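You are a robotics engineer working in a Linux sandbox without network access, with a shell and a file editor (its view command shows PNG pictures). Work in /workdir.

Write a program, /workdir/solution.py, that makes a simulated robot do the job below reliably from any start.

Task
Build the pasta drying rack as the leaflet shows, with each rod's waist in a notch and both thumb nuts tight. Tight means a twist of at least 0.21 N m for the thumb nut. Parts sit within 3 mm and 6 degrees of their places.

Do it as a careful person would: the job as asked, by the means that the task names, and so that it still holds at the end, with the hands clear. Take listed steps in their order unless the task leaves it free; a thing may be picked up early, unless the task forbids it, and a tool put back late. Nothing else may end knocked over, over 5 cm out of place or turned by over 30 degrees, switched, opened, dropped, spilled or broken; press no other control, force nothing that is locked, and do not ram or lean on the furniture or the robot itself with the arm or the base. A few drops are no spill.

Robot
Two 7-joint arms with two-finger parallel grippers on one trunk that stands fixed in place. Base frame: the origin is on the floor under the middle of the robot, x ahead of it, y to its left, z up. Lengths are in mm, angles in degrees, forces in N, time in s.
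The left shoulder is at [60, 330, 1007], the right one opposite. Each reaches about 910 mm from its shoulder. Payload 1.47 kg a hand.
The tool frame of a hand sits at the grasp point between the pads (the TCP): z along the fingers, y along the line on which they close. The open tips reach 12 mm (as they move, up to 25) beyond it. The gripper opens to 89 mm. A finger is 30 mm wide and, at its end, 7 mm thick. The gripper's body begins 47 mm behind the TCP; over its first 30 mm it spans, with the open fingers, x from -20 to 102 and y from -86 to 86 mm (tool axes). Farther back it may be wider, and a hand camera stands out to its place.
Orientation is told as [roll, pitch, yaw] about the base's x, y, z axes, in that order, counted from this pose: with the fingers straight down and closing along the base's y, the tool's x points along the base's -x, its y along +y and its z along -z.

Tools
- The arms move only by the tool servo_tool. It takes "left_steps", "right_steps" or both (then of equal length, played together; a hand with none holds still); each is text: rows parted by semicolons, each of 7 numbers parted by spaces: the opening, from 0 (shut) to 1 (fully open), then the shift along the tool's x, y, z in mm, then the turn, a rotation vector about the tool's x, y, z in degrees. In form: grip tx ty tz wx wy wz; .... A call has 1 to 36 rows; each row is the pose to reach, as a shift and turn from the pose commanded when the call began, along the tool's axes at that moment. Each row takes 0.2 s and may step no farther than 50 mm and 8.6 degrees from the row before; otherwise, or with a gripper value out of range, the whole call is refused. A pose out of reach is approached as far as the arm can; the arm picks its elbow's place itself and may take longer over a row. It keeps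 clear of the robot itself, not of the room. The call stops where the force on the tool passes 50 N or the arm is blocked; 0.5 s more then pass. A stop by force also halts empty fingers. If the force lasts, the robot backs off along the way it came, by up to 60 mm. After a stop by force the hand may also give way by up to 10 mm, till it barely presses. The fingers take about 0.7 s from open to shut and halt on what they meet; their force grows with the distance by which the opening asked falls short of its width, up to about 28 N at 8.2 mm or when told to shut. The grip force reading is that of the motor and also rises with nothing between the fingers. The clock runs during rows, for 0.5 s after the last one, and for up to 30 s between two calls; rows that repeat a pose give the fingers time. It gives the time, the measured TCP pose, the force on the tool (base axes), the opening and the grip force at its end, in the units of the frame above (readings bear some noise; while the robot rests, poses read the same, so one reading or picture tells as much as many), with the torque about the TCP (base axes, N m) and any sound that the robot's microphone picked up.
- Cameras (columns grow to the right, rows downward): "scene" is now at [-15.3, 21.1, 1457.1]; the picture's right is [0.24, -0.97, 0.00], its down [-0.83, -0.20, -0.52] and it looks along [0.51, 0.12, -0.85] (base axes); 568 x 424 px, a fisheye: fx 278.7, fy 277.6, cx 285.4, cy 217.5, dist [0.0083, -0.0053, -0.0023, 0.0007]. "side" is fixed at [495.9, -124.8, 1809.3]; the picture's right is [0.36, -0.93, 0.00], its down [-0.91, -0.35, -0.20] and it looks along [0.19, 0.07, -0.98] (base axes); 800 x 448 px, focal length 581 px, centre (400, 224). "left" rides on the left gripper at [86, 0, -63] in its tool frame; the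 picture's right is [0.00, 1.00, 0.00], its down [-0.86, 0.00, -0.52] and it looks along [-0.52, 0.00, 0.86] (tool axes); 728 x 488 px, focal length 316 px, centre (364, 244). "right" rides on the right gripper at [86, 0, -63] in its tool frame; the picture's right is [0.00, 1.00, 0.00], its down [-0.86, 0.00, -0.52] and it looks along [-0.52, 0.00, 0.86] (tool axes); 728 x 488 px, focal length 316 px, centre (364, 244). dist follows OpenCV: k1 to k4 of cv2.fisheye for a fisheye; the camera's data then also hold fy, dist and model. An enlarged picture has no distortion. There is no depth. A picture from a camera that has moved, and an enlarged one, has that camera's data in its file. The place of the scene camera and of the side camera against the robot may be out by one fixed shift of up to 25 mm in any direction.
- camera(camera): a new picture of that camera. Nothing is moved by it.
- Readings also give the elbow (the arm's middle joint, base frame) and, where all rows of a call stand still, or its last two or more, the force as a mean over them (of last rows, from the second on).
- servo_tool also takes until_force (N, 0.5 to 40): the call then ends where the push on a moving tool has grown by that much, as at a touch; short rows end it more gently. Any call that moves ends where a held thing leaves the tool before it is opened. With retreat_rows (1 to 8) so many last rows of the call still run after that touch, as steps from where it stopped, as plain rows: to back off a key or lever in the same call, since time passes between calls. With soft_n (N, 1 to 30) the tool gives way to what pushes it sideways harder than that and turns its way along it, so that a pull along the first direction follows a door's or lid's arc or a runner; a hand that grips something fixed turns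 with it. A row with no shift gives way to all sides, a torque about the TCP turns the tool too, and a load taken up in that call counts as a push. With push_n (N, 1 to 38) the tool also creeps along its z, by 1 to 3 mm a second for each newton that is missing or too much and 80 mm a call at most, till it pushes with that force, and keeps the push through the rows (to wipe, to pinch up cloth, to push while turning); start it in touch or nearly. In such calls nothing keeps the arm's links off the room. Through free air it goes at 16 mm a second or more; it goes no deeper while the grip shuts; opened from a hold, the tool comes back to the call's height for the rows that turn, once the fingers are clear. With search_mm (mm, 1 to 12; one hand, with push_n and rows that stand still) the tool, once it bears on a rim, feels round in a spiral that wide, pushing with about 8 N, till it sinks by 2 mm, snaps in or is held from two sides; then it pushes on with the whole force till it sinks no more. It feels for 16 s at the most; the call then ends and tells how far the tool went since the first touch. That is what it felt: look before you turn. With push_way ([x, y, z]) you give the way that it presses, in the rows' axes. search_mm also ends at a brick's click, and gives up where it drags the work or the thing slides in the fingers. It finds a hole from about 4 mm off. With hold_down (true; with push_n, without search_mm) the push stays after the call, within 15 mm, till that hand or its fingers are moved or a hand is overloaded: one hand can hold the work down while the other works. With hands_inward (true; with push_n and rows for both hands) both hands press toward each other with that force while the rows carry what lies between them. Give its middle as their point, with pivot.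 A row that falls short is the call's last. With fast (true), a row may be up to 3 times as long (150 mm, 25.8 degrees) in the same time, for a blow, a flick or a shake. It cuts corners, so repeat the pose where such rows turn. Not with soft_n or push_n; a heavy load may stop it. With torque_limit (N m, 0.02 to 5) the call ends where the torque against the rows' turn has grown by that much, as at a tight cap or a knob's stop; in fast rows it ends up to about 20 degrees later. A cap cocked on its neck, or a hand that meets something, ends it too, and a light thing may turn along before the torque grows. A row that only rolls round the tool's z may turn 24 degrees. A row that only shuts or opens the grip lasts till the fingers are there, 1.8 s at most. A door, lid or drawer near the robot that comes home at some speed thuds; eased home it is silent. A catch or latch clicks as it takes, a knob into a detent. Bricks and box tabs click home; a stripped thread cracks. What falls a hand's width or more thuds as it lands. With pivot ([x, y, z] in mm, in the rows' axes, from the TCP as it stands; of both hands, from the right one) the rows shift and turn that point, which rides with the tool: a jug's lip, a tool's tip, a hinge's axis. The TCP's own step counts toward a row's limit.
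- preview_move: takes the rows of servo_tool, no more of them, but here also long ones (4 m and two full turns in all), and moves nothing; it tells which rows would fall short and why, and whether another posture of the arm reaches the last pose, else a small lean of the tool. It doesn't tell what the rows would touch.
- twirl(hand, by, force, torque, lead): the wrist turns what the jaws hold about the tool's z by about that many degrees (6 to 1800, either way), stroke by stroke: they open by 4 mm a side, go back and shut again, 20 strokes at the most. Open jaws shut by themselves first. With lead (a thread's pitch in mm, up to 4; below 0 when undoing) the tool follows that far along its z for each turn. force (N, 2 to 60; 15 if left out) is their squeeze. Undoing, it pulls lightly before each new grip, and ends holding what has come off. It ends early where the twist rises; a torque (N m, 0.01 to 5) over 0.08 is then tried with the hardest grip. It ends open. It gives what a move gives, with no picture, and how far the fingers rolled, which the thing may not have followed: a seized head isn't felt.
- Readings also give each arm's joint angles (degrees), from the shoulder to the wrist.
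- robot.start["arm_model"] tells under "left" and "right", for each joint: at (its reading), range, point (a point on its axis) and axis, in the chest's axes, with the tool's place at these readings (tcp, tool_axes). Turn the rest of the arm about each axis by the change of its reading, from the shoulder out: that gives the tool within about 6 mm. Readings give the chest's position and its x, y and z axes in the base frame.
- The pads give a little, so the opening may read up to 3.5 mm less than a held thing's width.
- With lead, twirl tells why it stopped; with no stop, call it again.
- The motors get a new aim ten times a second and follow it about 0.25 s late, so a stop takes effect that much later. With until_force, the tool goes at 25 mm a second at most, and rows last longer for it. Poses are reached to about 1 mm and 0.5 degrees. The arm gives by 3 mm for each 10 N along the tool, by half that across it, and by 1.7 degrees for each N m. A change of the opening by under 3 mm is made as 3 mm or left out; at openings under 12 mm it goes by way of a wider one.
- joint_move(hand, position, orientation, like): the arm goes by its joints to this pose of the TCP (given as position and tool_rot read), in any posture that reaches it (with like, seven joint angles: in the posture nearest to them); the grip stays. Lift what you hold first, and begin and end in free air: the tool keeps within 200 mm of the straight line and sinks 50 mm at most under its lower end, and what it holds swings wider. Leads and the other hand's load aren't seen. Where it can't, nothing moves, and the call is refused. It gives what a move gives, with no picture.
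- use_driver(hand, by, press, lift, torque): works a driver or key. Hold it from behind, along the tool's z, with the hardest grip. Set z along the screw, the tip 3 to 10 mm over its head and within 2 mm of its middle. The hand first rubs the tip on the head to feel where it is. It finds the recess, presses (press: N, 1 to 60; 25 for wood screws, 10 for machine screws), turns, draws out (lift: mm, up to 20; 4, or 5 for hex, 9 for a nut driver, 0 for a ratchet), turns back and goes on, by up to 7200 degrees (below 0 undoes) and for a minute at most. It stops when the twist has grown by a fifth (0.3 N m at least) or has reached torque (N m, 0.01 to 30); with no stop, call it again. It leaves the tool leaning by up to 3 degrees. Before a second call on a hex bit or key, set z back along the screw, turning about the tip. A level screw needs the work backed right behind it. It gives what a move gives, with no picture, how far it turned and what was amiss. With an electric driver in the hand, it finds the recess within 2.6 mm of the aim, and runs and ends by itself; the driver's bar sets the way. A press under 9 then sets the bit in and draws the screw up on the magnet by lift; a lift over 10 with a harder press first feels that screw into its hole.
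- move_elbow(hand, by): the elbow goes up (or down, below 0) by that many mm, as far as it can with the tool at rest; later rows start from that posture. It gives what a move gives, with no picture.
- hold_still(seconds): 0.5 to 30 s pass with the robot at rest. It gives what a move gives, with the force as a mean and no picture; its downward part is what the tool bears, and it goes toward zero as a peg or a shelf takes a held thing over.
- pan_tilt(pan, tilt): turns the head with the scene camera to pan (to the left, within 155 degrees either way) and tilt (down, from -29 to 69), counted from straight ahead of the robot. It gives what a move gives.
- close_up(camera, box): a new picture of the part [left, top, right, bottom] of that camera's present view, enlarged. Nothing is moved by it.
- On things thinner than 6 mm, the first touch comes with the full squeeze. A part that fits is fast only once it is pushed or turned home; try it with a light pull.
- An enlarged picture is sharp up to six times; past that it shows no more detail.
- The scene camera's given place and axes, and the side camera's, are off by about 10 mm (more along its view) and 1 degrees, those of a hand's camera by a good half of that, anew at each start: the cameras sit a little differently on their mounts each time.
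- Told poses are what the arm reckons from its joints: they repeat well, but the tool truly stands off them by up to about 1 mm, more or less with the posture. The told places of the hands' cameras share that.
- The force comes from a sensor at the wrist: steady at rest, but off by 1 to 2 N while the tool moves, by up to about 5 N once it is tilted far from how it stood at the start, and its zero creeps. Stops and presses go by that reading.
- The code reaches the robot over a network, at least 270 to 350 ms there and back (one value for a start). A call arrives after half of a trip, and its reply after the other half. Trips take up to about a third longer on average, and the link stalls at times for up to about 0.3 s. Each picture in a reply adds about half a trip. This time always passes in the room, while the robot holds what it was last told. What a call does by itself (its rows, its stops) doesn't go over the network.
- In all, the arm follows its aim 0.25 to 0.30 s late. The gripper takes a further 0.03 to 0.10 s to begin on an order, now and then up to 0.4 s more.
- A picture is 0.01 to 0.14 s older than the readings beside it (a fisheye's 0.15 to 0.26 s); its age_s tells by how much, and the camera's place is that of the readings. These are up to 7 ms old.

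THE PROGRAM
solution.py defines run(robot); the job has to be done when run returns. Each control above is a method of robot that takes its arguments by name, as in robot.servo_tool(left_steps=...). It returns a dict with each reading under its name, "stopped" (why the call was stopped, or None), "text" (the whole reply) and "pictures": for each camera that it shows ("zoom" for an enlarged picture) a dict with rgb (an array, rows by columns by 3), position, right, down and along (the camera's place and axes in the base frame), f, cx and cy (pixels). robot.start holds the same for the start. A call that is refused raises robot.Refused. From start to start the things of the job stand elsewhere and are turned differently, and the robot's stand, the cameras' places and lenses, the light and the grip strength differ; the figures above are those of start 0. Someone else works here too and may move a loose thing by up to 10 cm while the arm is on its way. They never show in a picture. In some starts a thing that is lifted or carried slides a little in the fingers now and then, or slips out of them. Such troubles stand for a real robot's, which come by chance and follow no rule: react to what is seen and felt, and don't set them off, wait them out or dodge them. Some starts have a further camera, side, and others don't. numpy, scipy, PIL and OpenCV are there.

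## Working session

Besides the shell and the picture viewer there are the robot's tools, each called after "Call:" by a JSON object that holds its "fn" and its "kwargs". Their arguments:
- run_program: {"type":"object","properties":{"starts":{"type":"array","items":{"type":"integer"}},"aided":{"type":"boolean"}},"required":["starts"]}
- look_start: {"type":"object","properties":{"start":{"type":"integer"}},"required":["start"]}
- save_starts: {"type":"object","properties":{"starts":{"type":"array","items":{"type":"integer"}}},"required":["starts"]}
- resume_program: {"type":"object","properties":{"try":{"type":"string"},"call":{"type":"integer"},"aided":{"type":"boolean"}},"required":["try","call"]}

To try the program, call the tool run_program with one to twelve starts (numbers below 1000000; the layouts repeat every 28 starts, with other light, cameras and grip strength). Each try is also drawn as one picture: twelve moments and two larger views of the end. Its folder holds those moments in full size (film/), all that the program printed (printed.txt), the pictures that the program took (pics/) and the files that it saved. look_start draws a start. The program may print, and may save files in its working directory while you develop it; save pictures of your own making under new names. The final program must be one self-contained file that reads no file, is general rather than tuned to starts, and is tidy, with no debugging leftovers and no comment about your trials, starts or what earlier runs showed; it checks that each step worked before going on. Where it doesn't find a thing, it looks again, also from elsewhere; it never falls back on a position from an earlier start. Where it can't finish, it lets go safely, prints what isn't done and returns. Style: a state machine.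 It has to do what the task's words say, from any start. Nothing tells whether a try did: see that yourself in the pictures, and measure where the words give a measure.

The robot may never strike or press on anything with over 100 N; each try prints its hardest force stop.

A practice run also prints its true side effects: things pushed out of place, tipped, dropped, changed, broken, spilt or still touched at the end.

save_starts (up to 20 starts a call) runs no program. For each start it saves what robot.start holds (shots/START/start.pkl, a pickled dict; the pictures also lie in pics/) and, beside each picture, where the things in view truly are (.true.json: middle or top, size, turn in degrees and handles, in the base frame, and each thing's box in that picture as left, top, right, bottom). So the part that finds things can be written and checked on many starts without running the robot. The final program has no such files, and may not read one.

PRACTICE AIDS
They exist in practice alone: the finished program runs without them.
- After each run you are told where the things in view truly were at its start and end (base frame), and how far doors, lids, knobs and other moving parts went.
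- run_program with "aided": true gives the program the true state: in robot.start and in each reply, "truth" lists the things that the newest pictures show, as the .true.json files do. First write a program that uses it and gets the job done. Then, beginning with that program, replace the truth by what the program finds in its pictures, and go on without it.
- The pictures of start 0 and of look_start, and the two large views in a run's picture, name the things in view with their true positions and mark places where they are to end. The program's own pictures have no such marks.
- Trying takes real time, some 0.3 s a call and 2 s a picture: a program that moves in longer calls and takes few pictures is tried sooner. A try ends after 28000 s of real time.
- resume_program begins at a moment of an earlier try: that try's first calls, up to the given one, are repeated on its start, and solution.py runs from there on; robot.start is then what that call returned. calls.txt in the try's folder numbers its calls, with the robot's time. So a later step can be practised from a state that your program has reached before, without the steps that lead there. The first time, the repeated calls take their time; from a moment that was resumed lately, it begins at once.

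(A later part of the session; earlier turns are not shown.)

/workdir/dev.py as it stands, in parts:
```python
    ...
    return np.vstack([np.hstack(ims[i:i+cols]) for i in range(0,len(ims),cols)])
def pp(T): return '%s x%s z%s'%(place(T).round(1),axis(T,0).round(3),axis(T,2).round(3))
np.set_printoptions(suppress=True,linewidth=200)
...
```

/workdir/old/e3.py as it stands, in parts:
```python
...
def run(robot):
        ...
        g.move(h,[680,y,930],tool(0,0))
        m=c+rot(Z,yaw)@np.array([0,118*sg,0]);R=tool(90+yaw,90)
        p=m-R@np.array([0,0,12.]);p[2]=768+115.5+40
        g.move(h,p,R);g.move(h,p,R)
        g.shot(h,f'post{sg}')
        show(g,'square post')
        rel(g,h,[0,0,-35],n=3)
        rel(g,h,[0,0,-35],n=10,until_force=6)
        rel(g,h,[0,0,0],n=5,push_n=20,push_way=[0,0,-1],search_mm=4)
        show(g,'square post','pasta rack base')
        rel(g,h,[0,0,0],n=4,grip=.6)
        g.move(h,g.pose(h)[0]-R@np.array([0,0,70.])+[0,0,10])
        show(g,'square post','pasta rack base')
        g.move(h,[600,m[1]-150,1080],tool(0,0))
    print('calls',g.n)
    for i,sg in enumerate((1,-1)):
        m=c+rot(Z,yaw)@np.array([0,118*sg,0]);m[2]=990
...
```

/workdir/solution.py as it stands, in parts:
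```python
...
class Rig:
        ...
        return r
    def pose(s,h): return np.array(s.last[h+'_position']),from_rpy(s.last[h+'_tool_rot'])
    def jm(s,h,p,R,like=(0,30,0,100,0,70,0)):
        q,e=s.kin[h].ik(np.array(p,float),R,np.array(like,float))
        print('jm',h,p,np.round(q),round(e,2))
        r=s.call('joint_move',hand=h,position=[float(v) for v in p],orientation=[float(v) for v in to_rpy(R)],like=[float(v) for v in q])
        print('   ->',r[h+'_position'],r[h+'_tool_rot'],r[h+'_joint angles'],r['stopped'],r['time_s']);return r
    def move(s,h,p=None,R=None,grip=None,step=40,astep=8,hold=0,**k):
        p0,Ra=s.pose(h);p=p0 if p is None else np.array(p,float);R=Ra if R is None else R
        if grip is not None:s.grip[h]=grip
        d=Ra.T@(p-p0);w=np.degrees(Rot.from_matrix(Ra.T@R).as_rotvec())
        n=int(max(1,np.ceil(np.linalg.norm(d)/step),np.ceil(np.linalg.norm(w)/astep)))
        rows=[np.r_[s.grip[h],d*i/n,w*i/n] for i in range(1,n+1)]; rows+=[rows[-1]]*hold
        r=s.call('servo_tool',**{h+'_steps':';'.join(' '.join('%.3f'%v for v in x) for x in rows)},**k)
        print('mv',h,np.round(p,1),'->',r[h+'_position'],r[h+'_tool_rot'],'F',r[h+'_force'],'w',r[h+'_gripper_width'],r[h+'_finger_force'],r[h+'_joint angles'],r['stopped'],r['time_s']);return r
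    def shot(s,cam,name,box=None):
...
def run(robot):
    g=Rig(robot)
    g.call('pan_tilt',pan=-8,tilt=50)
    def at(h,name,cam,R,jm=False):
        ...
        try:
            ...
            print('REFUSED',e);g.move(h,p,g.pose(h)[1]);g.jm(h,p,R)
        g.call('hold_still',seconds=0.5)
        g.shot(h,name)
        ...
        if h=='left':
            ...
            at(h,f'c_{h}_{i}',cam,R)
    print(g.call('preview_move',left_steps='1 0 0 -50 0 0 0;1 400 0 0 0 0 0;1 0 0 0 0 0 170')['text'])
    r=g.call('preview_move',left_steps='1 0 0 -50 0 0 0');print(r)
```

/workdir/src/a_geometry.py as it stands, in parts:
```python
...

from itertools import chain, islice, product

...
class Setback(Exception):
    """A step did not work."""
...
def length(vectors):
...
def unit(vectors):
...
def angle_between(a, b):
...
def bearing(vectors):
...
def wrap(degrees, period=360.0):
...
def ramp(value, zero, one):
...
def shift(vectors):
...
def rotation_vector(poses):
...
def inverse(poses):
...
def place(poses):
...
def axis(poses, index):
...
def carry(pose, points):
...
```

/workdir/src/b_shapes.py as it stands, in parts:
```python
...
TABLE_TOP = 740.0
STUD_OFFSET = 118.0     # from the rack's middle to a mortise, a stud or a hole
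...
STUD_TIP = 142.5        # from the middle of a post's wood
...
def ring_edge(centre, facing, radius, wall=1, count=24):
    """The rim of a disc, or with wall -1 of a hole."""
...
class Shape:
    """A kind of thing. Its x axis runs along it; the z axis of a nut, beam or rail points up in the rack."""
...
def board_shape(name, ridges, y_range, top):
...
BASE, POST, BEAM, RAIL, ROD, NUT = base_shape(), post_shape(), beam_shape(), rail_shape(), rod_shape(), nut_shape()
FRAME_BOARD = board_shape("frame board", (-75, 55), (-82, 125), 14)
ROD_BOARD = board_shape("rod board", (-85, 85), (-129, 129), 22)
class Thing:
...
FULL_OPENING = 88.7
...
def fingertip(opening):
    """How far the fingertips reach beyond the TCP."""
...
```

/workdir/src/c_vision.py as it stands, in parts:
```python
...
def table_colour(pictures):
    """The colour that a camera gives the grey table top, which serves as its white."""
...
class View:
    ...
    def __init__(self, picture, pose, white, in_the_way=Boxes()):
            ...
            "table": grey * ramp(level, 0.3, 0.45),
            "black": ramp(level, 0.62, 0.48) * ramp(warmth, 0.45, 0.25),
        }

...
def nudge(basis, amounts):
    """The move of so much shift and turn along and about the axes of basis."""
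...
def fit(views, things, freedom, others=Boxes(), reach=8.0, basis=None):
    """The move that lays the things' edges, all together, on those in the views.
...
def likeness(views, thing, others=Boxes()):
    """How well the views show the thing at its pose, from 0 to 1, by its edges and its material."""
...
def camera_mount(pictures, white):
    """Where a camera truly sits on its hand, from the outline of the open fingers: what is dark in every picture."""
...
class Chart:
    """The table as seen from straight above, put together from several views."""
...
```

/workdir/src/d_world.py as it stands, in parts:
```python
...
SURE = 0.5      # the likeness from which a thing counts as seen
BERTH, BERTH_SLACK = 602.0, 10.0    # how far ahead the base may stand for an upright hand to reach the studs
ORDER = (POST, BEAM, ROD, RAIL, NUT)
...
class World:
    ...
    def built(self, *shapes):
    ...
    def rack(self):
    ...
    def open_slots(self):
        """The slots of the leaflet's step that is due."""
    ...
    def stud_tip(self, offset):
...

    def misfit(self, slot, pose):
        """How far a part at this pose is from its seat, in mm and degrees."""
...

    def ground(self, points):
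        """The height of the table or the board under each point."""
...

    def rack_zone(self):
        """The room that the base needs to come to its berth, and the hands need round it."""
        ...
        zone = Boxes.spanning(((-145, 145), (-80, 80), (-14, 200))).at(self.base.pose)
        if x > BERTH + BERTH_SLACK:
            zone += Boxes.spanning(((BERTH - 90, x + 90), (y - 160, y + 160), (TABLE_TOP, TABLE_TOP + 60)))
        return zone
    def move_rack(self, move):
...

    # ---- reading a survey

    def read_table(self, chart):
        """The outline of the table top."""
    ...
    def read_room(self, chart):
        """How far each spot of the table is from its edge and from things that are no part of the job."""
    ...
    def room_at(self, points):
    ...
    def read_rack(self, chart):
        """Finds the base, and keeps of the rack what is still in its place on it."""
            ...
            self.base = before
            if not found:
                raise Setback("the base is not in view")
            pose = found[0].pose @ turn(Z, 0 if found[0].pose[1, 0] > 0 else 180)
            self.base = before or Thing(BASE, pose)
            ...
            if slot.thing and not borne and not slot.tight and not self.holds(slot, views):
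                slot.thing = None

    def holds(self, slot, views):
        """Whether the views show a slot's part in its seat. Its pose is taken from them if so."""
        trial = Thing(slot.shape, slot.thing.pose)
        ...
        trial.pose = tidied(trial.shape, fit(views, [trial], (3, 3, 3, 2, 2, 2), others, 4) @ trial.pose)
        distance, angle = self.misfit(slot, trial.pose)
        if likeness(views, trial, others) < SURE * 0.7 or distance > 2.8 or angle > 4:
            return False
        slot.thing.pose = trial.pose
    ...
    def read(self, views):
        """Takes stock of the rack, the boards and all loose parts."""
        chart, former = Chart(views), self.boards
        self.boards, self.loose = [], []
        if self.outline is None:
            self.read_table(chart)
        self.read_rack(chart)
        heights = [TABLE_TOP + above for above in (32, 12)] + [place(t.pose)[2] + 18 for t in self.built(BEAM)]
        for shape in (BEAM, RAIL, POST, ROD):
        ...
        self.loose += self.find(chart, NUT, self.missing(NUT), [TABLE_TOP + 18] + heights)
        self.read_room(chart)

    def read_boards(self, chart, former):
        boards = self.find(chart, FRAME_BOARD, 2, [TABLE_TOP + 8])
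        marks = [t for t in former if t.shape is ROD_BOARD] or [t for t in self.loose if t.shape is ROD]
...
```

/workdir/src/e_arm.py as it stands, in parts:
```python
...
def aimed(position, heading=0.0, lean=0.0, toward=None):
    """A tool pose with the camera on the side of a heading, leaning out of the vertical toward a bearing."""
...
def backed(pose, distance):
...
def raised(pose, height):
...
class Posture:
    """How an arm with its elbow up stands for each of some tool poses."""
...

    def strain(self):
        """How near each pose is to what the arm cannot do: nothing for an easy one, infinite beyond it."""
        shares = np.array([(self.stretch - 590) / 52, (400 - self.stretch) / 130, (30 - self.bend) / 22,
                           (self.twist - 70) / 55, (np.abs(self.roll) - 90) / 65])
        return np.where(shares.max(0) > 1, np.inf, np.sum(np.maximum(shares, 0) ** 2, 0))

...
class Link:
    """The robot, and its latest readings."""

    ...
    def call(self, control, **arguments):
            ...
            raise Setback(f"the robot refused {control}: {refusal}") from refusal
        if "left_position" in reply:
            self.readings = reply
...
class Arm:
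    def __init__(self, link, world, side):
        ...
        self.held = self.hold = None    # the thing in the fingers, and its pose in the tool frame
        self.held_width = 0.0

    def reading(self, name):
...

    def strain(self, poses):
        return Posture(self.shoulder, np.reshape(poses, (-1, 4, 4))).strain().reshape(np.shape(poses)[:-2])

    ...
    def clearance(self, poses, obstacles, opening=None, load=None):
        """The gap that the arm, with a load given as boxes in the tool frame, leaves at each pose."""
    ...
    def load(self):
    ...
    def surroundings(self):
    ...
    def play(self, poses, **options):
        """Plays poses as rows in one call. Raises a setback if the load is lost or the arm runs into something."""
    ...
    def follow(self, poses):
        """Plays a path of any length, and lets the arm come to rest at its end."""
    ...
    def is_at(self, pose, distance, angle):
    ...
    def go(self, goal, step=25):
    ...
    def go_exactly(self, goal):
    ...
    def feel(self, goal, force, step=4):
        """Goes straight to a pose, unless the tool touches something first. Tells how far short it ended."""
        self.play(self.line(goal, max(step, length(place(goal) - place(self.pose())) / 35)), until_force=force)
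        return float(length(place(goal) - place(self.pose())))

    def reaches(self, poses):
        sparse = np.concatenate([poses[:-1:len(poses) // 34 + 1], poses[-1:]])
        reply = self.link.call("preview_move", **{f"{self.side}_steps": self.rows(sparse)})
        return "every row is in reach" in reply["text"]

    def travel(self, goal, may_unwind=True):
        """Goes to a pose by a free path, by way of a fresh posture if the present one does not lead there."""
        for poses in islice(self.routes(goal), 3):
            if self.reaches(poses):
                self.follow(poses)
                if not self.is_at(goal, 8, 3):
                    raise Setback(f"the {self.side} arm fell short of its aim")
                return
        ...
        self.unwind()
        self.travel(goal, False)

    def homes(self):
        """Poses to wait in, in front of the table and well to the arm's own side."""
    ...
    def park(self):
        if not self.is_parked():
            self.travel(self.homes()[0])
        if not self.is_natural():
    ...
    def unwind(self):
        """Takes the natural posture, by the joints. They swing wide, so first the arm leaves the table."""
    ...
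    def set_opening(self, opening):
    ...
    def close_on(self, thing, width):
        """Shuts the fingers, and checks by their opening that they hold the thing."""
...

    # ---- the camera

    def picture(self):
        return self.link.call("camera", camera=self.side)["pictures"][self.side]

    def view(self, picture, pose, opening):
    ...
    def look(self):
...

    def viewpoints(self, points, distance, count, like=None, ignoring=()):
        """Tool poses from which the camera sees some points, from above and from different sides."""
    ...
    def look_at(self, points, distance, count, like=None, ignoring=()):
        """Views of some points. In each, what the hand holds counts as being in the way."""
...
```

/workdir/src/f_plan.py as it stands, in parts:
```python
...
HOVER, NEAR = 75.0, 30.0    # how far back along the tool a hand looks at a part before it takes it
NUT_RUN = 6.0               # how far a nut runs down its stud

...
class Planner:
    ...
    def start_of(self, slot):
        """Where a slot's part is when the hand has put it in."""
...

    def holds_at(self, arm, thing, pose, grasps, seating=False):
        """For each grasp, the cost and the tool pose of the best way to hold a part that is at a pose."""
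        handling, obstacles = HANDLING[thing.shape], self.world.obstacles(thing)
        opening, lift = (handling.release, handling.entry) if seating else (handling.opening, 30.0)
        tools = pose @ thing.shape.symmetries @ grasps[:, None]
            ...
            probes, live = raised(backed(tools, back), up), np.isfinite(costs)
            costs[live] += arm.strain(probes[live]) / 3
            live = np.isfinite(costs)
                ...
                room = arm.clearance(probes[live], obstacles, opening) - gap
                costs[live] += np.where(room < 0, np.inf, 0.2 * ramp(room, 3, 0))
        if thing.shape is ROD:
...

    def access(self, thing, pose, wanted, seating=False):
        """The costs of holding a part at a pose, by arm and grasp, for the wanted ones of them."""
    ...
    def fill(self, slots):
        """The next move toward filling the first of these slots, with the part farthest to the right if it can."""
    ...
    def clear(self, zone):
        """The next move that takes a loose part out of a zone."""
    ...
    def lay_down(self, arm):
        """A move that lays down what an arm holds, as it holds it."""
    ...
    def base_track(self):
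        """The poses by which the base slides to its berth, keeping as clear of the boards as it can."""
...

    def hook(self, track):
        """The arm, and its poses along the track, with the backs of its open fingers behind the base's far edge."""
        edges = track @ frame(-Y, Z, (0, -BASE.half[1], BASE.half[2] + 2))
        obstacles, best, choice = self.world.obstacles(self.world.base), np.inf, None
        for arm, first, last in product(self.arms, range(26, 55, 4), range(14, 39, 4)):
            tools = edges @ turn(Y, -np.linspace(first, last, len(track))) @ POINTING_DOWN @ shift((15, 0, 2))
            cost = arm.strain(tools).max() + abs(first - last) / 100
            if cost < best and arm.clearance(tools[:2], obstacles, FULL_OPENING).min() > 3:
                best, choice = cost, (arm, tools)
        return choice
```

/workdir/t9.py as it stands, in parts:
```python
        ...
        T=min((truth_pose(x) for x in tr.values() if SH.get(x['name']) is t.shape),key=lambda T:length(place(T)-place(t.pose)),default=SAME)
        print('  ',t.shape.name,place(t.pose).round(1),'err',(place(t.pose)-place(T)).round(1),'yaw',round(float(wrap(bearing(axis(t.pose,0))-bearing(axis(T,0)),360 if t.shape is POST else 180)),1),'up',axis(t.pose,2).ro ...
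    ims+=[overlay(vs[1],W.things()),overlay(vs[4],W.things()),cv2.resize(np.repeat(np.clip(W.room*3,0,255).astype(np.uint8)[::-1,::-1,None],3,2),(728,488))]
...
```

```bash
cd /workdir && cat > src/g_job.py <<'E'


# ================================================================ the job

MOST_SETBACKS = 8       # in a row, with no part added between them
TWIST = 0.3             # N m
STUD_PITCH = 1.0

# The rounds of a survey: for each arm, the spots that its camera looks down from, with the hand's heading.
SURVEY = ({"right": ((620, -620, 0), (680, -400, 0), (620, -180, 0)), "left": ((620, 300, 0), (680, 60, 0))},
          {"right": ((700, -700, -20), (560, -480, -30), (720, -290, 20), (520, -260, 40)),
           "left": ((700, 380, 20), (700, 150, -20), (520, 60, -40))})


class Job:
    """The state machine. Each state does one step, checks it, and returns the next state."""

    def __init__(self, robot):
        link, self.world = Link(robot), World()
        self.arms = right, left = Arm(link, self.world, "right"), Arm(link, self.world, "left")
        right.other, left.other = left, right
        self.planner = Planner(self.world, self.arms)
        self.move = None
        self.setbacks = self.most_done = 0

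    def run(self):
        state = self.start
        while state:
            try:
                state = state()
            except Setback as setback:
                print(f"Setback in {state.__name__}: {setback}.")
                self.setbacks += 1
                state = self.recover if self.setbacks < MOST_SETBACKS else self.finish

    # ---- states

    def start(self):
        for arm in self.arms:
            arm.unwind()
        return self.survey

    def survey(self):
        """Looks the table over, and again from other spots if something is not found."""
        views = []
        for spots in SURVEY:
            for arm in sorted(self.arms, key=Arm.is_parked):
                views += arm.scan(spots[arm.side])
            if self.world.read(views):
                break
        if not self.world.base:
            raise Setback("the base is not in view")
        return self.choose

    def choose(self):
        world, slots = self.world, self.world.open_slots()
        done = sum(slot.done() for slot in world.slots)
        if done > self.most_done:
            self.most_done, self.setbacks = done, 0
        if not slots:
            return self.inspect
        self.move = self.planner.clear(world.rack_zone())
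        if not self.move and not world.is_berthed() and not world.built():
            return self.draw_base
        self.move = self.move or self.planner.fill(slots)
        if not self.move:
            raise Setback(f"there is no part in view and in reach for the {slots[0]}")
        return self.pick

    def draw_base(self):
        """Hooks the base by its far edge and slides it to where the hands can reach over the rack."""
        base = self.world.base
        arm, _ = self.planner.hook()
        self.sight_rack(arm, BASE)
        arm, tools = self.planner.hook()
        beyond = shift(14 * unit(place(tools[0]) - place(tools[-1]))) @ tools[0]
        arm.travel(raised(beyond, 45))
        arm.set_opening(FULL_OPENING)
        if arm.feel(beyond, 5) > 3:
            raise Setback("something is in the way behind the base")
        arm.go(tools[0], 5)
        arm.follow(tools[1:])
        base.pose = self.planner.base_track()[-1]
        arm.go(shift((15, 0, 0)) @ arm.pose())
        arm.go(raised(arm.pose(), 50))
        self.sight_rack(arm, BASE)
        if not self.world.is_berthed():
            raise Setback("the base did not come along")
        return self.choose

    def pick(self):
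        """Looks at the part from close by, takes it and lifts it."""
        move = self.move
        arm, thing = move.arm, move.thing
        tool = self.planner.tool_at(move, thing.pose)
        arm.travel(backed(tool, HOVER))
        arm.set_opening(move.handling.opening)
        views = []
        for back in (HOVER, NEAR):
            arm.go(backed(tool, back))
            views.append(arm.look())
            if locate(views, thing, self.world.others(thing), 6.0) < SURE:
                raise Setback(f"the {thing.shape.name} is not where it was seen")
            tools = thing.pose @ thing.shape.symmetries @ move.grasp
            tool = tools[np.argmin(length(rotation_vector(inverse(tool) @ tools)))]
        arm.go_exactly(backed(tool, NEAR - 4))
        if arm.feel(tool, 4) > 2.5:
            raise Setback(f"the fingers met something on their way to the {thing.shape.name}")
        thing.pose = tool @ inverse(move.grasp)
        arm.close_on(thing, move.handling.width)
        arm.go(raised(arm.pose(), LIFT), 10)
        return self.insert if move.slot else self.set_down

    def insert(self):
        """Brings the part over its seat, aims it by sight and lowers it in."""
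        move, planner = self.move, self.planner
        arm, slot, handling = move.arm, move.slot, move.handling
        self.sight_seat(arm, slot, raised(planner.tool_at(move), handling.entry))
        for _ in range(3):
            self.hover(move, handling.entry)
            tool = planner.tool_at(move)
            arm.go_exactly(raised(tool, handling.entry - 4))
            arm.feel(raised(tool, -4), handling.force)
            if slot.shape is not ROD and arm.height_over(tool) > handling.entry / 3:
                arm.search(2 * handling.force)
                arm.feel(raised(arm.pose(), -4 - arm.height_over(tool)), handling.force)
            arm.check_hold(arm.look())
            if self.world.sits(slot, arm.held.pose, planner.start_of(slot)):
                return self.tighten if slot.shape is NUT else self.release
            arm.go(raised(arm.pose(), handling.entry + 2 - arm.height_over(tool)), 8)
            self.sight_seat(arm, slot, arm.pose())
        raise Setback(f"the {slot} does not go into its seat")

    def release(self):
        """Lets go of a part in its seat, and sees that it stays there."""
        move = self.move
        self.world.put_in(move.slot, move.thing)
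        move.arm.set_opening(move.handling.release)
        move.arm.withdraw()
        if not self.world.holds(move.slot, [move.arm.look()]):
            raise Setback(f"the {move.slot} is not in its seat")
        return self.choose

    def tighten(self):
        """Runs the nut down its stud till the twist is reached, and checks how far it has come."""
        arm, slot = self.move.arm, self.move.slot
        seated = self.world.seat(slot) @ inverse(arm.hold)
        self.world.put_in(slot, self.move.thing)
        slot.thing.pose = self.world.seat(slot)
        for _ in range(6):
            slot.tight = arm.twirl(1440, TWIST, STUD_PITCH)
            if slot.tight or arm.height_over(seated) < -4:
                break
        slot.tight = slot.tight and arm.height_over(seated) < 3
        if not slot.tight:
            raise Setback(f"the {slot} did not run down tight")
        arm.withdraw()
        return self.choose

    def set_down(self):
        """Lays the part down at the chosen pose, and sees where it has settled."""
        move = self.move
        arm, thing = move.arm, move.thing
        self.hover(move, LIFT)
        tool = self.planner.tool_at(move)
        arm.go(raised(tool, 12))
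        if arm.feel(raised(tool, -4), 3) > 10:
            raise Setback(f"something is in the way of the {thing.shape.name}")
        arm.set_opening(move.handling.opening)
        arm.withdraw()
        views = arm.look_at(carry(thing.pose, thing.shape.core), 170, 2, ignoring=[thing])
        if (locate_nut if thing.shape is NUT else locate)(views, thing, self.world.others(thing)) < SURE:
            raise Setback(f"the {thing.shape.name} is not where it was laid down")
        return self.choose

    def inspect(self):
        """Looks the finished rack over."""
        arm = min(self.arms, key=Arm.is_parked)
        views = self.sight_rack(arm, RAIL)
        for slot in self.world.slots:
            if slot.shape in (ROD, RAIL, NUT) and not self.world.holds(slot, views):
                raise Setback(f"the {slot} is not in its seat")
        return self.finish

    def recover(self):
        """Frees the hands, laying down what they hold, so that the table can be surveyed anew."""
        for arm in self.arms:
            arm.back_off()
            if arm.held:
                self.move = self.planner.lay_down(arm) if self.setbacks < MOST_SETBACKS - 2 else None
                if self.move:
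                    return self.set_down
                arm.let_go()
        return self.survey

    def finish(self):
        for arm in self.arms:
            for step in (arm.back_off, arm.let_go, arm.park):
                with suppress(Setback):
                    step()
        left = [str(slot) for slot in self.world.slots if not slot.done()]
        print(f"Not done: {', '.join(left)}." if left else "The rack is built and both thumb nuts are tight.")

    # ---- steps that several states share

    def hover(self, move, height):
        """Holds the part so high over where it is to go, allowing for any slide in the fingers."""
        arm = move.arm
        arm.travel(raised(self.planner.tool_at(move), height))
        for _ in range(3):
            arm.check_hold(arm.look())
            goal = raised(self.planner.tool_at(move), height)
            if arm.is_at(goal, 3, 1.5):
                return
            arm.travel(goal)
        raise Setback(f"the {move.thing.shape.name} keeps sliding in the fingers")

    def sight_rack(self, arm, shape):
        """Looks at the base or the rail from above, and takes the rack's pose from that."""
        thing = self.world.base if shape is BASE else self.world.built(shape)[0]
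        views = arm.look_at(carry(thing.pose, np.outer((-140, 0, 140), X) + shape.half[2] * Z), 260, 2, ignoring=[thing])
        self.world.place_rack(views, [thing], 20)
        return views

    def sight_seat(self, arm, slot, tool):
        """Looks, with the part in hand, at what is to bear it."""
        world, views = self.world, []
        bearers = world.bearers(slot)
        for points in world.marks(slot):
            views += arm.look_at(points, 130, 1 if slot.shape is ROD else 2, tool, bearers)
        world.place_rack(views, bearers, 6)


def run(robot):
    Job(robot).run()
E
python3 - <<'E'
p='/workdir/src/a_geometry.py';s=open(p).read()
s=s.replace('from itertools import','from contextlib import suppress\nfrom itertools import')
open(p,'w').write(s)

p='/workdir/src/b_shapes.py';s=open(p).read()
s=s.replace('''FRAME_BOARD = board_shape(''','''STUD_END = Shape("stud", "steel", (0.5, 2, 2), [ring_edge(0 * X, X, 2.1, count=32)])
FRAME_BOARD = board_shape(''')
open(p,'w').write(s)

p='/workdir/src/c_vision.py';s=open(p).read()
s=s.replace('''            "black":''','''            "steel": ramp(np.abs(warmth), 0.3, 0.15) * ramp(level, 0.45, 0.7),
            "black":''')
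open(p,'w').write(s)

p='/workdir/src/d_world.py';s=open(p).read()
a=s.index('    def misfit(self');b=s.index('    def ground(self')
s=s[:a]+'''    def sits(self, slot, pose, seat=None):
        """Whether a part at this pose is in its seat."""
        seat, own = self.seat(slot) if seat is None else seat, 2 if slot.shape is NUT else 0
        slant = abs(wrap(angle_between(axis(pose, own), axis(seat, own)), 360 if slot.shape in (POST, NUT) else 180))
        return length(place(pose) - place(seat)) < 2.8 and slant < 4

    def put_in(self, slot, thing):
        self.loose.remove(thing)
        slot.thing = thing

    def bearers(self, slot):
        """The parts that show where a slot is."""
        return {POST: [self.base], BEAM: self.built(POST), NUT: self.built(RAIL)}.get(slot.shape, self.built(BEAM))

    def marks(self, slot):
        """The spots to look at for a slot: its mortise, its notch or its studs, each as a few points round it."""
        if slot.shape is POST:
            middles = [carry(self.base.pose, np.array([slot.offset, 0, BASE.half[2]]))]
        elif slot.shape is ROD:
            middles = [place(self.seat(slot)) + 5 * Z]
        else:
            offsets = [slot.offset] if slot.shape is NUT else [-STUD_OFFSET, STUD_OFFSET]
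            middles = [self.stud_tip(offset) - (40 if slot.shape is BEAM else 8) * Z for offset in offsets]
        square = np.array(list(product((-12, 0, 12), (-12, 0, 12), [1])))
        return [middle + square @ self.base.pose[:3, :3].T for middle in middles]

    def is_berthed(self):
        return self.base.pose[0, 3] < BERTH + BERTH_SLACK

'''+s[b:]
s=s.replace("        if x > BERTH + BERTH_SLACK:\n","        if not self.is_berthed():\n")
s=s.replace('''    # ---- reading a survey
''','''    def place_rack(self, views, bearers, reach):
        """Takes the rack's pose from views of some of its parts. What stands on the base may also sway a little."""
        self.move_rack(fit(views, self.rack(), (reach, reach, 1.5, .01, .01, reach / 4), reach=reach))
        top = self.built(BEAM, ROD, RAIL, NUT)
        if top:
            sway = fit(views, top, (2, 2, 1, .1, .1, 1), self.others(*top), 3)
            for thing in self.built():
                thing.pose = sway @ thing.pose
        for post in self.built(POST):
            if not top:
                foot = shift(carry(post.pose, -POST.half[0] * X))
                post.pose = fit(views, [post], (.4, .4, 1, .7, .7, 2), self.others(post), 3, foot) @ post.pose
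            end = Thing(STUD_END, post.pose @ shift(STUD_TIP * X))
            post.pose = fit(views, [end], (.6, .6, .2, .001, .001, .001), self.others(post), 1.5) @ post.pose
        if min(likeness(views, thing, self.others(thing)) for thing in bearers) < SURE * 0.8:
            raise Setback(f"the {bearers[0].shape.name} is not where it was seen")

    # ---- reading a survey
''')
s=s.replace('''            if not found:
                raise Setback("the base is not in view")
''','''            if not found:
                return False
''')
s=s.replace('''                slot.thing = None

    def holds(''','''                slot.thing = None
        return True

    def holds(''')
s=s.replace('''        distance, angle = self.misfit(slot, trial.pose)
        if likeness(views, trial, others) < SURE * 0.7 or distance > 2.8 or angle > 4:
''','''        if likeness(views, trial, others) < SURE * 0.7 or not self.sits(slot, trial.pose):
''')
s=s.replace('''        """Takes stock of the rack, the boards and all loose parts."""
        chart, former = Chart(views), self.boards
        self.boards, self.loose = [], []
        if self.outline is None:
            self.read_table(chart)
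        self.read_rack(chart)
''','''        """Takes stock of the rack, the boards and all loose parts. Tells whether it has found them all."""
        chart, former = Chart(views), self.boards
        if self.outline is None:
            self.read_table(chart)
        self.boards, self.loose = [], []
        if not self.read_rack(chart):
            self.boards = former
            return False
''')
s=s.replace('''        self.read_room(chart)

    def read_boards''','''        self.read_room(chart)
        return not any(map(self.missing, ORDER))

    def read_boards''')
open(p,'w').write(s)

p='/workdir/src/f_plan.py';s=open(p).read()
s=s.replace("NUT_RUN = 6.0 ","LIFT = 30.0\nNUT_RUN = 6.0 ").replace("(handling.opening, 30.0)","(handling.opening, LIFT)")
s=s.replace('''    def access(self, thing''','''    def tool_at(self, move, pose=None):
        """The tool's pose for a move: to take its part at a pose, or else to bring it to its end as it is held."""
        grasp, seating = move.grasp, False
        if pose is None:
            grasp, seating = inverse(move.arm.hold), move.slot is not None
            pose = self.start_of(move.slot) if seating else move.pose
        costs, tools = self.holds_at(move.arm, move.thing, pose, grasp[None], seating, slack=2.0)
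        if not np.isfinite(costs[0]):
            raise Setback(f"the hand has no room or reach for the {move.thing.shape.name}")
        return tools[0]

    def access(self, thing''')
s=s.replace("def holds_at(self, arm, thing, pose, grasps, seating=False):","def holds_at(self, arm, thing, pose, grasps, seating=False, slack=0.0):")
s=s.replace("costs[live] += arm.strain(probes[live]) / 3","costs[live] += arm.strain(probes[live], 1 + slack / 25) / 3")
s=s.replace("np.where(room < 0, np.inf, 0.2 * ramp(room, 3, 0))","np.where(room < -slack, np.inf, 0.2 * ramp(room, 3, 0))")
s=s.replace('''    def hook(self, track):
        """The arm, and its poses along the track, with the backs of its open fingers behind the base's far edge."""
        edges = track @''','''    def hook(self):
        """The arm, and its poses along the track, with the backs of its open fingers behind the base's far edge."""
        edges = self.base_track() @''').replace("np.linspace(first, last, len(track))","np.linspace(first, last, len(edges))")
s=s.replace('''                best, choice = cost, (arm, tools)
''','''                best, choice = cost, (arm, tools)
        if not choice:
            raise Setback("no hand reaches behind the base")
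''')
open(p,'w').write(s)

p='/workdir/src/e_arm.py';s=open(p).read()
s=s.replace('''    def strain(self):
''','''    def strain(self, limit):
''').replace("shares.max(0) > 1,","shares.max(0) > limit,")
s=s.replace('''    def strain(self, poses):
        return Posture(self.shoulder, np.reshape(poses, (-1, 4, 4))).strain().reshape''','''    def strain(self, poses, limit=1.0):
        return Posture(self.shoulder, np.reshape(poses, (-1, 4, 4))).strain(limit).reshape''')
s=s.replace('''    def reaches(self, poses):
''','''    def height_over(self, pose):
        return float(self.pose()[2, 3] - pose[2, 3])

    def search(self, force):
        """Bears down, and feels round for the hole that the load has missed."""
        self.play([self.pose()] * 5, push_n=force, push_way=(-Z @ self.pose()[:3, :3]).tolist(), search_mm=4)

    def withdraw(self):
        """Backs away along the fingers, as far as is easy."""
        poses = backed(self.pose(), np.array([70.0, 50.0, 38.0]))
        easy = np.isfinite(self.strain(poses)) & (self.clearance(poses, self.surroundings()) > 4)
        self.go(poses[easy][0] if easy.any() else backed(self.pose(), 28), 12)

    def back_off(self):
        """Gets clear of whatever the hand or its load is near."""
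        if self.clearance(self.pose(), self.surroundings(), load=self.load())[0] > 25:
            return
        if self.held:
            self.go(raised(self.pose(), 45), 8)
        else:
            self.set_opening(max(self.opening, self.reading("gripper_width") + 6))
            self.withdraw()

    def let_go(self):
        """Lowers what the hand holds onto the roomiest spot near it, and opens the fingers there."""
        if not self.held:
            return
        spots = np.array(list(product((600, 660), self.sign * np.arange(100, 650, 50), [0])))
        poses = shift(spots + (TABLE_TOP + 260) * Z - place(self.pose())) @ self.pose()
        room = np.minimum(self.clearance(raised(poses, -120), self.surroundings(), load=self.load()), 30)
        with suppress(Setback):
            self.travel(poses[np.argmax(room + self.world.room_at(spots) / 4 - self.strain(poses))])
        self.feel(raised(self.pose(), TABLE_TOP - self.pose()[2, 3]), 4)
        self.set_opening(self.held_width + 20)
        self.withdraw()

    def reaches(self, poses):
''')
s=s.replace('''        """Goes to a pose by a free path, by way of a fresh posture if the present one does not lead there."""
''','''        """Goes to a pose by a free path, by way of a fresh posture if the present one does not lead there."""
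        self.other.park()
        self.go_round(goal, may_unwind)

    def go_round(self, goal, may_unwind=True):
''').replace("        self.travel(goal, False)","        self.go_round(goal, False)").replace("            self.travel(self.homes()[0])","            self.go_round(self.homes()[0])")
s=s.replace('''    def travel(self, goal, may_unwind=True):
        """Goes to a pose by a free path, by way of a fresh posture if the present one does not lead there."""
        self.other.park()
        self.go_round(goal, may_unwind)

    def go_round(self, goal, may_unwind=True):
''','''    def travel(self, goal):
        self.other.park()
        if not self.is_at(goal, 1, 0.5):
            self.go_round(goal)

    def go_round(self, goal, may_unwind=True):
        """Goes to a pose by a free path, by way of a fresh posture if the present one does not lead there."""
''')
s=s.replace('''    # ---- the camera

    def picture(self):
''','''    def twirl(self, degrees, torque, lead):
        """Turns what is between the fingers, and ends with them open. Tells whether the torque was reached."""
        reply = self.link.call("twirl", hand=self.side, by=degrees, force=15, torque=torque, lead=lead)
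        self.held, self.opening = None, self.reading("gripper_width")
        return "rose to the torque" in (reply["stopped"] or "")

    def check_hold(self, view):
        """Takes from a view how the load sits in the fingers, in which it may have slid or swung."""
        pads = self.pose() @ shift((fingertip(self.held_width) - 6) * Z)
        trials, others = [], self.world.others(self.held)
        for slide, swing in product((0, -10, 10), (0, -8, 8)):
            trial = Thing(self.held.shape, nudge(pads, (slide, 0, 0, 0, swing, 0)) @ self.pose() @ self.hold)
            trial.pose = fit([view], [trial], (5, .4, 2, .3, 4, .3), others, 4, pads) @ trial.pose
            trials.append((likeness([view], trial, others) - 0.03 * bool(slide or swing), trial.pose))
        score, pose = max(trials, key=lambda trial: trial[0])
        if score < SURE * 0.8:
            raise Setback(f"the {self.held.shape.name} does not show in the fingers as it should")
        self.held.pose, self.hold = pose, inverse(self.pose()) @ pose

    # ---- the camera

    def picture(self):
        self.link.call("hold_still", seconds=0.5)
''')
s=s.replace('''    def viewpoints(self''','''    def scan(self, spots):
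        """Views straight down from some spots. The first scan also tells the camera's white and its true mount."""
        shots = []
        for x, y, heading in spots:
            turned = aimed((0, 0, 0), heading, 31)
            poses = shift(np.array([(x, y, z) for z in (1100, 1160, 1220)]) - place(turned @ self.mount)) @ turned
            free = np.isfinite(self.strain(poses)) & (self.clearance(poses, self.surroundings(), FULL_OPENING) > 25)
            if free.any():
                self.travel(poses[free][0])
                self.set_opening(FULL_OPENING)
                shots.append((self.picture(), self.pose()))
        if self.white is None and shots:
            pictures = [picture for picture, _ in shots]
            self.mount, self.white = camera_mount(pictures, table_colour(pictures)), table_colour(pictures)
        return [self.view(picture, pose, FULL_OPENING) for picture, pose in shots]

    def viewpoints(self''')
open(p,'w').write(s)
E
cat > suffix.py <<'E'


# ======== DEV ONLY
import pickle, time, os, traceback
_LOG = open('log.txt', 'w'); _J = [None]; _N = [0]; _T = {}
def log(*a):
    print(*a, file=_LOG, flush=True)
def _pp(T): return '%s x%s z%s' % (place(T).round(1), axis(T, 0).round(3), axis(T, 2).round(3))
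np.set_printoptions(suppress=True, linewidth=200)
_call = Link.call
def _logged(self, control, **k):
    t0 = time.time(); r = _call(self, control, **k); _N[0] += 1
    side = k.get('hand') or k.get('camera') or ('left' if 'left_steps' in k else 'right')
    if control == 'preview_move':
        if 'every row' not in r['text']: log('  #%d preview' % _N[0], r['text'][:300].replace('\n', ' '))
    elif control not in ('camera', 'hold_still'):
        rows = k.get(side + '_steps', '').count(';') + 1
        extra = [l for l in r['text'].split('\n') if not l.startswith(('left_', 'right_', 'chest', 'head', 'time'))] if control == 'twirl' or 'search_mm' in k else ''
        log('  #%d %s %s n%d' % (_N[0], control[:5], side[0], rows), {a: b for a, b in k.items() if a in ('until_force', 'push_n')} or '', r[side + '_position'], r[side + '_tool_rot'], 'F', r[side + '_force'], 'w', r[side + '_gripper_width'], 'j', np.round(r[side + '_joint angles']).astype(int), 't', r['time_s'], r['stopped'] or '', r.get('sound') or '', extra)
    if r.get('truth'):
        T = r['truth']; _T['t'] = T if isinstance(T, list) else T['things']
    return r
Link.call = _logged
_SHAPES = {s.name: s for s in (BASE, POST, BEAM, RAIL, ROD, NUT, FRAME_BOARD, ROD_BOARD, STUD_END)}
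def _th(t): return t and (t.shape.name, t.pose.copy())
def _state(job):
    w = job.world
    return dict(base=_th(w.base), boards=[_th(t) for t in w.boards], loose=[_th(t) for t in w.loose], slots=[(_th(s.thing), s.tight) for s in w.slots],
                arms=[dict(mount=a.mount, white=a.white, opening=a.opening, held=w.loose.index(a.held) if a.held in w.loose else None, hold=a.hold, held_width=a.held_width) for a in job.arms],
                readings={k: v for k, v in job.arms[0].link.readings.items() if k not in ('pictures', 'truth')}, call=_N[0], done=job.most_done)
_picture = Arm.picture
def _saved(self):
    p = _picture(self); n = _N[0]
    pickle.dump(dict(pic=dict(p, rgb=cv2.imencode('.jpg', p['rgb'][..., ::-1], [1, 97])[1]), side=self.side, state=_state(_J[0]), truth=_T.get('t')), open('v%04d.pkl' % n, 'wb'))
    log('  #%d picture %s' % (n, self.side)); return p
Arm.picture = _saved
def _wrap(cls, name, after):
    f = getattr(cls, name)
    def g(self, *a, **k):
        before = after(self, a, None, None); r = None
        try:
            r = f(self, *a, **k); return r
        finally:
            after(self, a, r, (before,))
    setattr(cls, name, g)
def _d(a, b):
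    m = inverse(a) @ b; return '%s %s' % (place(m).round(1), rotation_vector(m).round(1))
def _hold(self, a, r, b):
    if b is None: return self.hold.copy()
    log('    hold change', _d(b[0], self.hold), 'like %.2f' % likeness([a[0]], self.held, self.world.others(self.held)))
_wrap(Arm, 'check_hold', _hold)
def _rack(self, a, r, b):
    if b is None: return [t.pose.copy() for t in self.rack()]
    log('    rack', [(t.shape.name, (place(t.pose) - place(p)).round(1).tolist()) for t, p in zip(self.rack()[:4], b[0])], 'like', [round(likeness(a[0], t, self.others(t)), 2) for t in a[1]], 'base', place(self.base.pose).round(1), bearing(axis(self.base.pose, 0)).round(2),
        'tips', [carry(t.pose, STUD_TIP * X).round(1) for t in self.built(POST)])
_wrap(World, 'place_rack', _rack)
def _sits(self, a, r, b):
    if b: seat = self.seat(a[0]) if len(a) < 3 else a[2]; log('    sits', a[0], r, (place(a[1]) - place(seat)).round(1), angle_between(axis(a[1], 2 if a[0].shape is NUT else 0), axis(seat, 2 if a[0].shape is NUT else 0)).round(1))
_wrap(World, 'sits', _sits)
def _holds(self, a, r, b):
    if b: log('    holds', a[0], r, 'like %.2f' % likeness(a[1], a[0].thing, self.others(a[0].thing)))
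_wrap(World, 'holds', _holds)
def _read(self, a, r, b):
    if b:
        for t in [self.base] * bool(self.base) + self.boards + self.loose: log('    ', t.shape.name, _pp(t.pose), 'like %.2f' % likeness(a[0], t, self.others(t)))
_wrap(World, 'read', _read)
_locate = locate
def locate(views, thing, others, reach=10.0):
    p = thing.pose; r = _locate(views, thing, others, reach)
    if _J[0] and _J[0].move and thing is _J[0].move.thing: log('    locate', thing.shape.name, (place(thing.pose) - place(p)).round(1), _pp(thing.pose), 'like %.2f' % r)
    return r
def _restore(job, st, big):
    w = job.world; mk = lambda t: t and Thing(_SHAPES[t[0]], t[1])
    w.base, w.boards, w.loose = mk(st['base']), [mk(t) for t in st['boards']], [mk(t) for t in st['loose']]
    for s, (t, tight) in zip(w.slots, st['slots']): s.thing, s.tight = mk(t), tight
    for a, d in zip(job.arms, st['arms']):
        a.mount, a.white, a.opening, a.hold, a.held_width = d['mount'], d['white'], d['opening'], d['hold'], d['held_width']
        a.held = None if d['held'] is None else w.loose[d['held']]
    job.arms[0].link.readings = st['readings']; _N[0] = st['call']; job.most_done = st['done']
    if big: w.outline, w.room = big
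def run(robot):
    job = _J[0] = Job.__new__(Job); first = None
    resume = RESUME and pickle.load(open(RESUME, 'rb'))
    if resume: robot.start.update({k: v for k, v in resume['state']['readings'].items() if k not in robot.start})
    job.__init__(robot)
    if resume: _restore(job, resume['state'], pickle.load(open(os.path.dirname(RESUME) + '/room.pkl', 'rb'))); first = resume['name']
    t0 = time.time()
    for name in ('start', 'survey', 'choose', 'draw_base', 'pick', 'insert', 'release', 'tighten', 'set_down', 'inspect', 'recover', 'finish'):
        def make(name, f):
            def g():
                m = job.move
                log('== %s call %d real %.0f' % (name, _N[0], time.time() - t0), '%s %s -> %s g%s' % (m.arm.side, m.thing.shape.name, m.slot or _pp(m.pose), np.argmin(np.abs(m.handling.grasps - m.grasp).sum((1, 2)))) if name == 'pick' else '')
                if name in ('choose', 'survey', 'recover', 'inspect'):
                    pickle.dump(dict(name=name, state=_state(job)), open('s%04d.pkl' % _N[0], 'wb'))
                    pickle.dump((job.world.outline, job.world.room), open('room.pkl', 'wb'))
                if STOP and STOP(job, name): return None
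                try: return f()
                except Setback as e: log('!! SETBACK', e); raise
            g.__name__ = name; return g
        setattr(job, name, make(name, getattr(job, name)))
    if first: job.start = getattr(job, first)
    try: job.run()
    except Exception:
        log(traceback.format_exc()); print(traceback.format_exc()[-900:])
    print('calls', _N[0], 'real %.0f' % (time.time() - t0))
E
cat > build.sh <<'E'
#!/bin/bash
# build.sh [final] | build.sh dev [RESUME_PKL] [STOP_LAMBDA]
cd /workdir
cat src/[a-h]_*.py > solution.py
if [ "$1" = dev ]; then
  cat suffix.py >> solution.py
  if [ -n "$2" ]; then echo "RESUME = '/workdir/$2'" >> solution.py; else echo "RESUME = None" >> solution.py; fi
  echo "STOP = ${3:-None}" >> solution.py
fi
python3 -c "import ast;ast.parse(open('solution.py').read())" && wc -l solution.py
E
chmod +x build.sh; ./build.sh dev "" "lambda job,name: name=='choose' and job.world.built(BEAM)"; python3 -c "
import os;os.chdir('/tmp');exec(open('/workdir/solution.py').read())"; python3 -m pyflakes solution.py 2>&1 | head
```

```text
1938 solution.py
python3.13: No module named pyflakes
```

Call:
{"fn": "run_program", "kwargs": {"starts": [2], "aided": true}}

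```text
start 2: the program ran to its end; ended at 737 s after 432 calls; force stops 0; side effects: none; picture: runs/011_start2/film.png
truly, at the start (base frame, mm): pasta rack base middle [733.0, -201.0, 754.0], turned -91.0 degrees; square post middle [711.0, -532.0, 771.0], turned -92.0 degrees; square post middle [709.0, -582.0, 771.0], turned -92.0 degrees; notched beam middle [713.0, -420.0, 770.0], turned -2.0 degrees; clamp rail middle [711.0, -478.0, 766.0], turned -2.0 degrees; drying rod middle [698.0, 200.0, 768.0], turned -91.0 degrees; drying rod middle [697.0, 169.0, 768.0], turned -91.0 degrees; drying rod middle [696.0, 138.0, 768.0], turned -91.0 degrees; drying rod middle [695.0, 107.0, 768.0], turned -91.0 degrees; drying rod middle [695.0, 76.0, 768.0], turned -91.0 degrees; drying rod middle [694.0, 45.0, 768.0], turned -91.0 degrees; drying rod middle [693.0, 14.0, 768.0], turned -91.0 degrees; drying rod middle [693.0, -17.0, 768.0], turned -91.0 degrees; thumb nut middle [663.0, -640.0, 760.0], turned -3.0 degrees; thumb nut middle [569.0, -629.0, 760.0], turned 59.0 degrees; rack rod board middle [695.0, 91.0, 754.0], turned -91.0 degrees
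truly, at the end (base frame, mm): pasta rack base middle [608.0, -200.0, 754.0], turned -94.0 degrees; square post middle [661.0, -380.0, 862.0], turned -4.0 degrees; square post middle [620.0, -701.0, 751.0], turned 90.0 degrees; notched beam middle [713.0, -420.0, 770.0], turned -2.0 degrees; clamp rail middle [711.0, -478.0, 766.0], turned -2.0 degrees; drying rod middle [698.0, 200.0, 768.0], turned -91.0 degrees; drying rod middle [697.0, 169.0, 768.0], turned -91.0 degrees; drying rod middle [696.0, 138.0, 768.0], turned -91.0 degrees; drying rod middle [695.0, 107.0, 768.0], turned -91.0 degrees; drying rod middle [695.0, 76.0, 768.0], turned -91.0 degrees; drying rod middle [694.0, 45.0, 768.0], turned -91.0 degrees; drying rod middle [693.0, 14.0, 768.0], turned -91.0 degrees; drying rod middle [693.0, -17.0, 768.0], turned -91.0 degrees; thumb nut middle [663.0, -640.0, 760.0], turned -3.0 degrees; thumb nut middle [569.0, -629.0, 760.0], turned 59.0 degrees; rack frame board middle [709.0, -524.0, 750.0], turned -92.0 degrees
Setback in draw_base: the right arm was stopped: stopped in row 2 (right hand): the held thing left the tool; the commanded pose is now the measured one.
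Setback in draw_base: the right arm was stopped: stopped in row 3 (right hand): the held thing left the tool; the commanded pose is now the measured one.
Setback in draw_base: the base did not come along.
Setback in insert: the post does not show in the fingers as it should.
Setback in insert: the post does not show in the fingers as it should.
Setback in insert: the post does not show in the fingers as it should.
Setback in pick: the right arm does not reach its aim.
Setback in pick: the right arm does not reach its aim.
Not done: left post, right post, beam, rod 1, rod 2, rod 3, rod 4, rod 5, rod 6, rod 7, rod 8, rail, right nut, left nut.
calls 432 real 801
```

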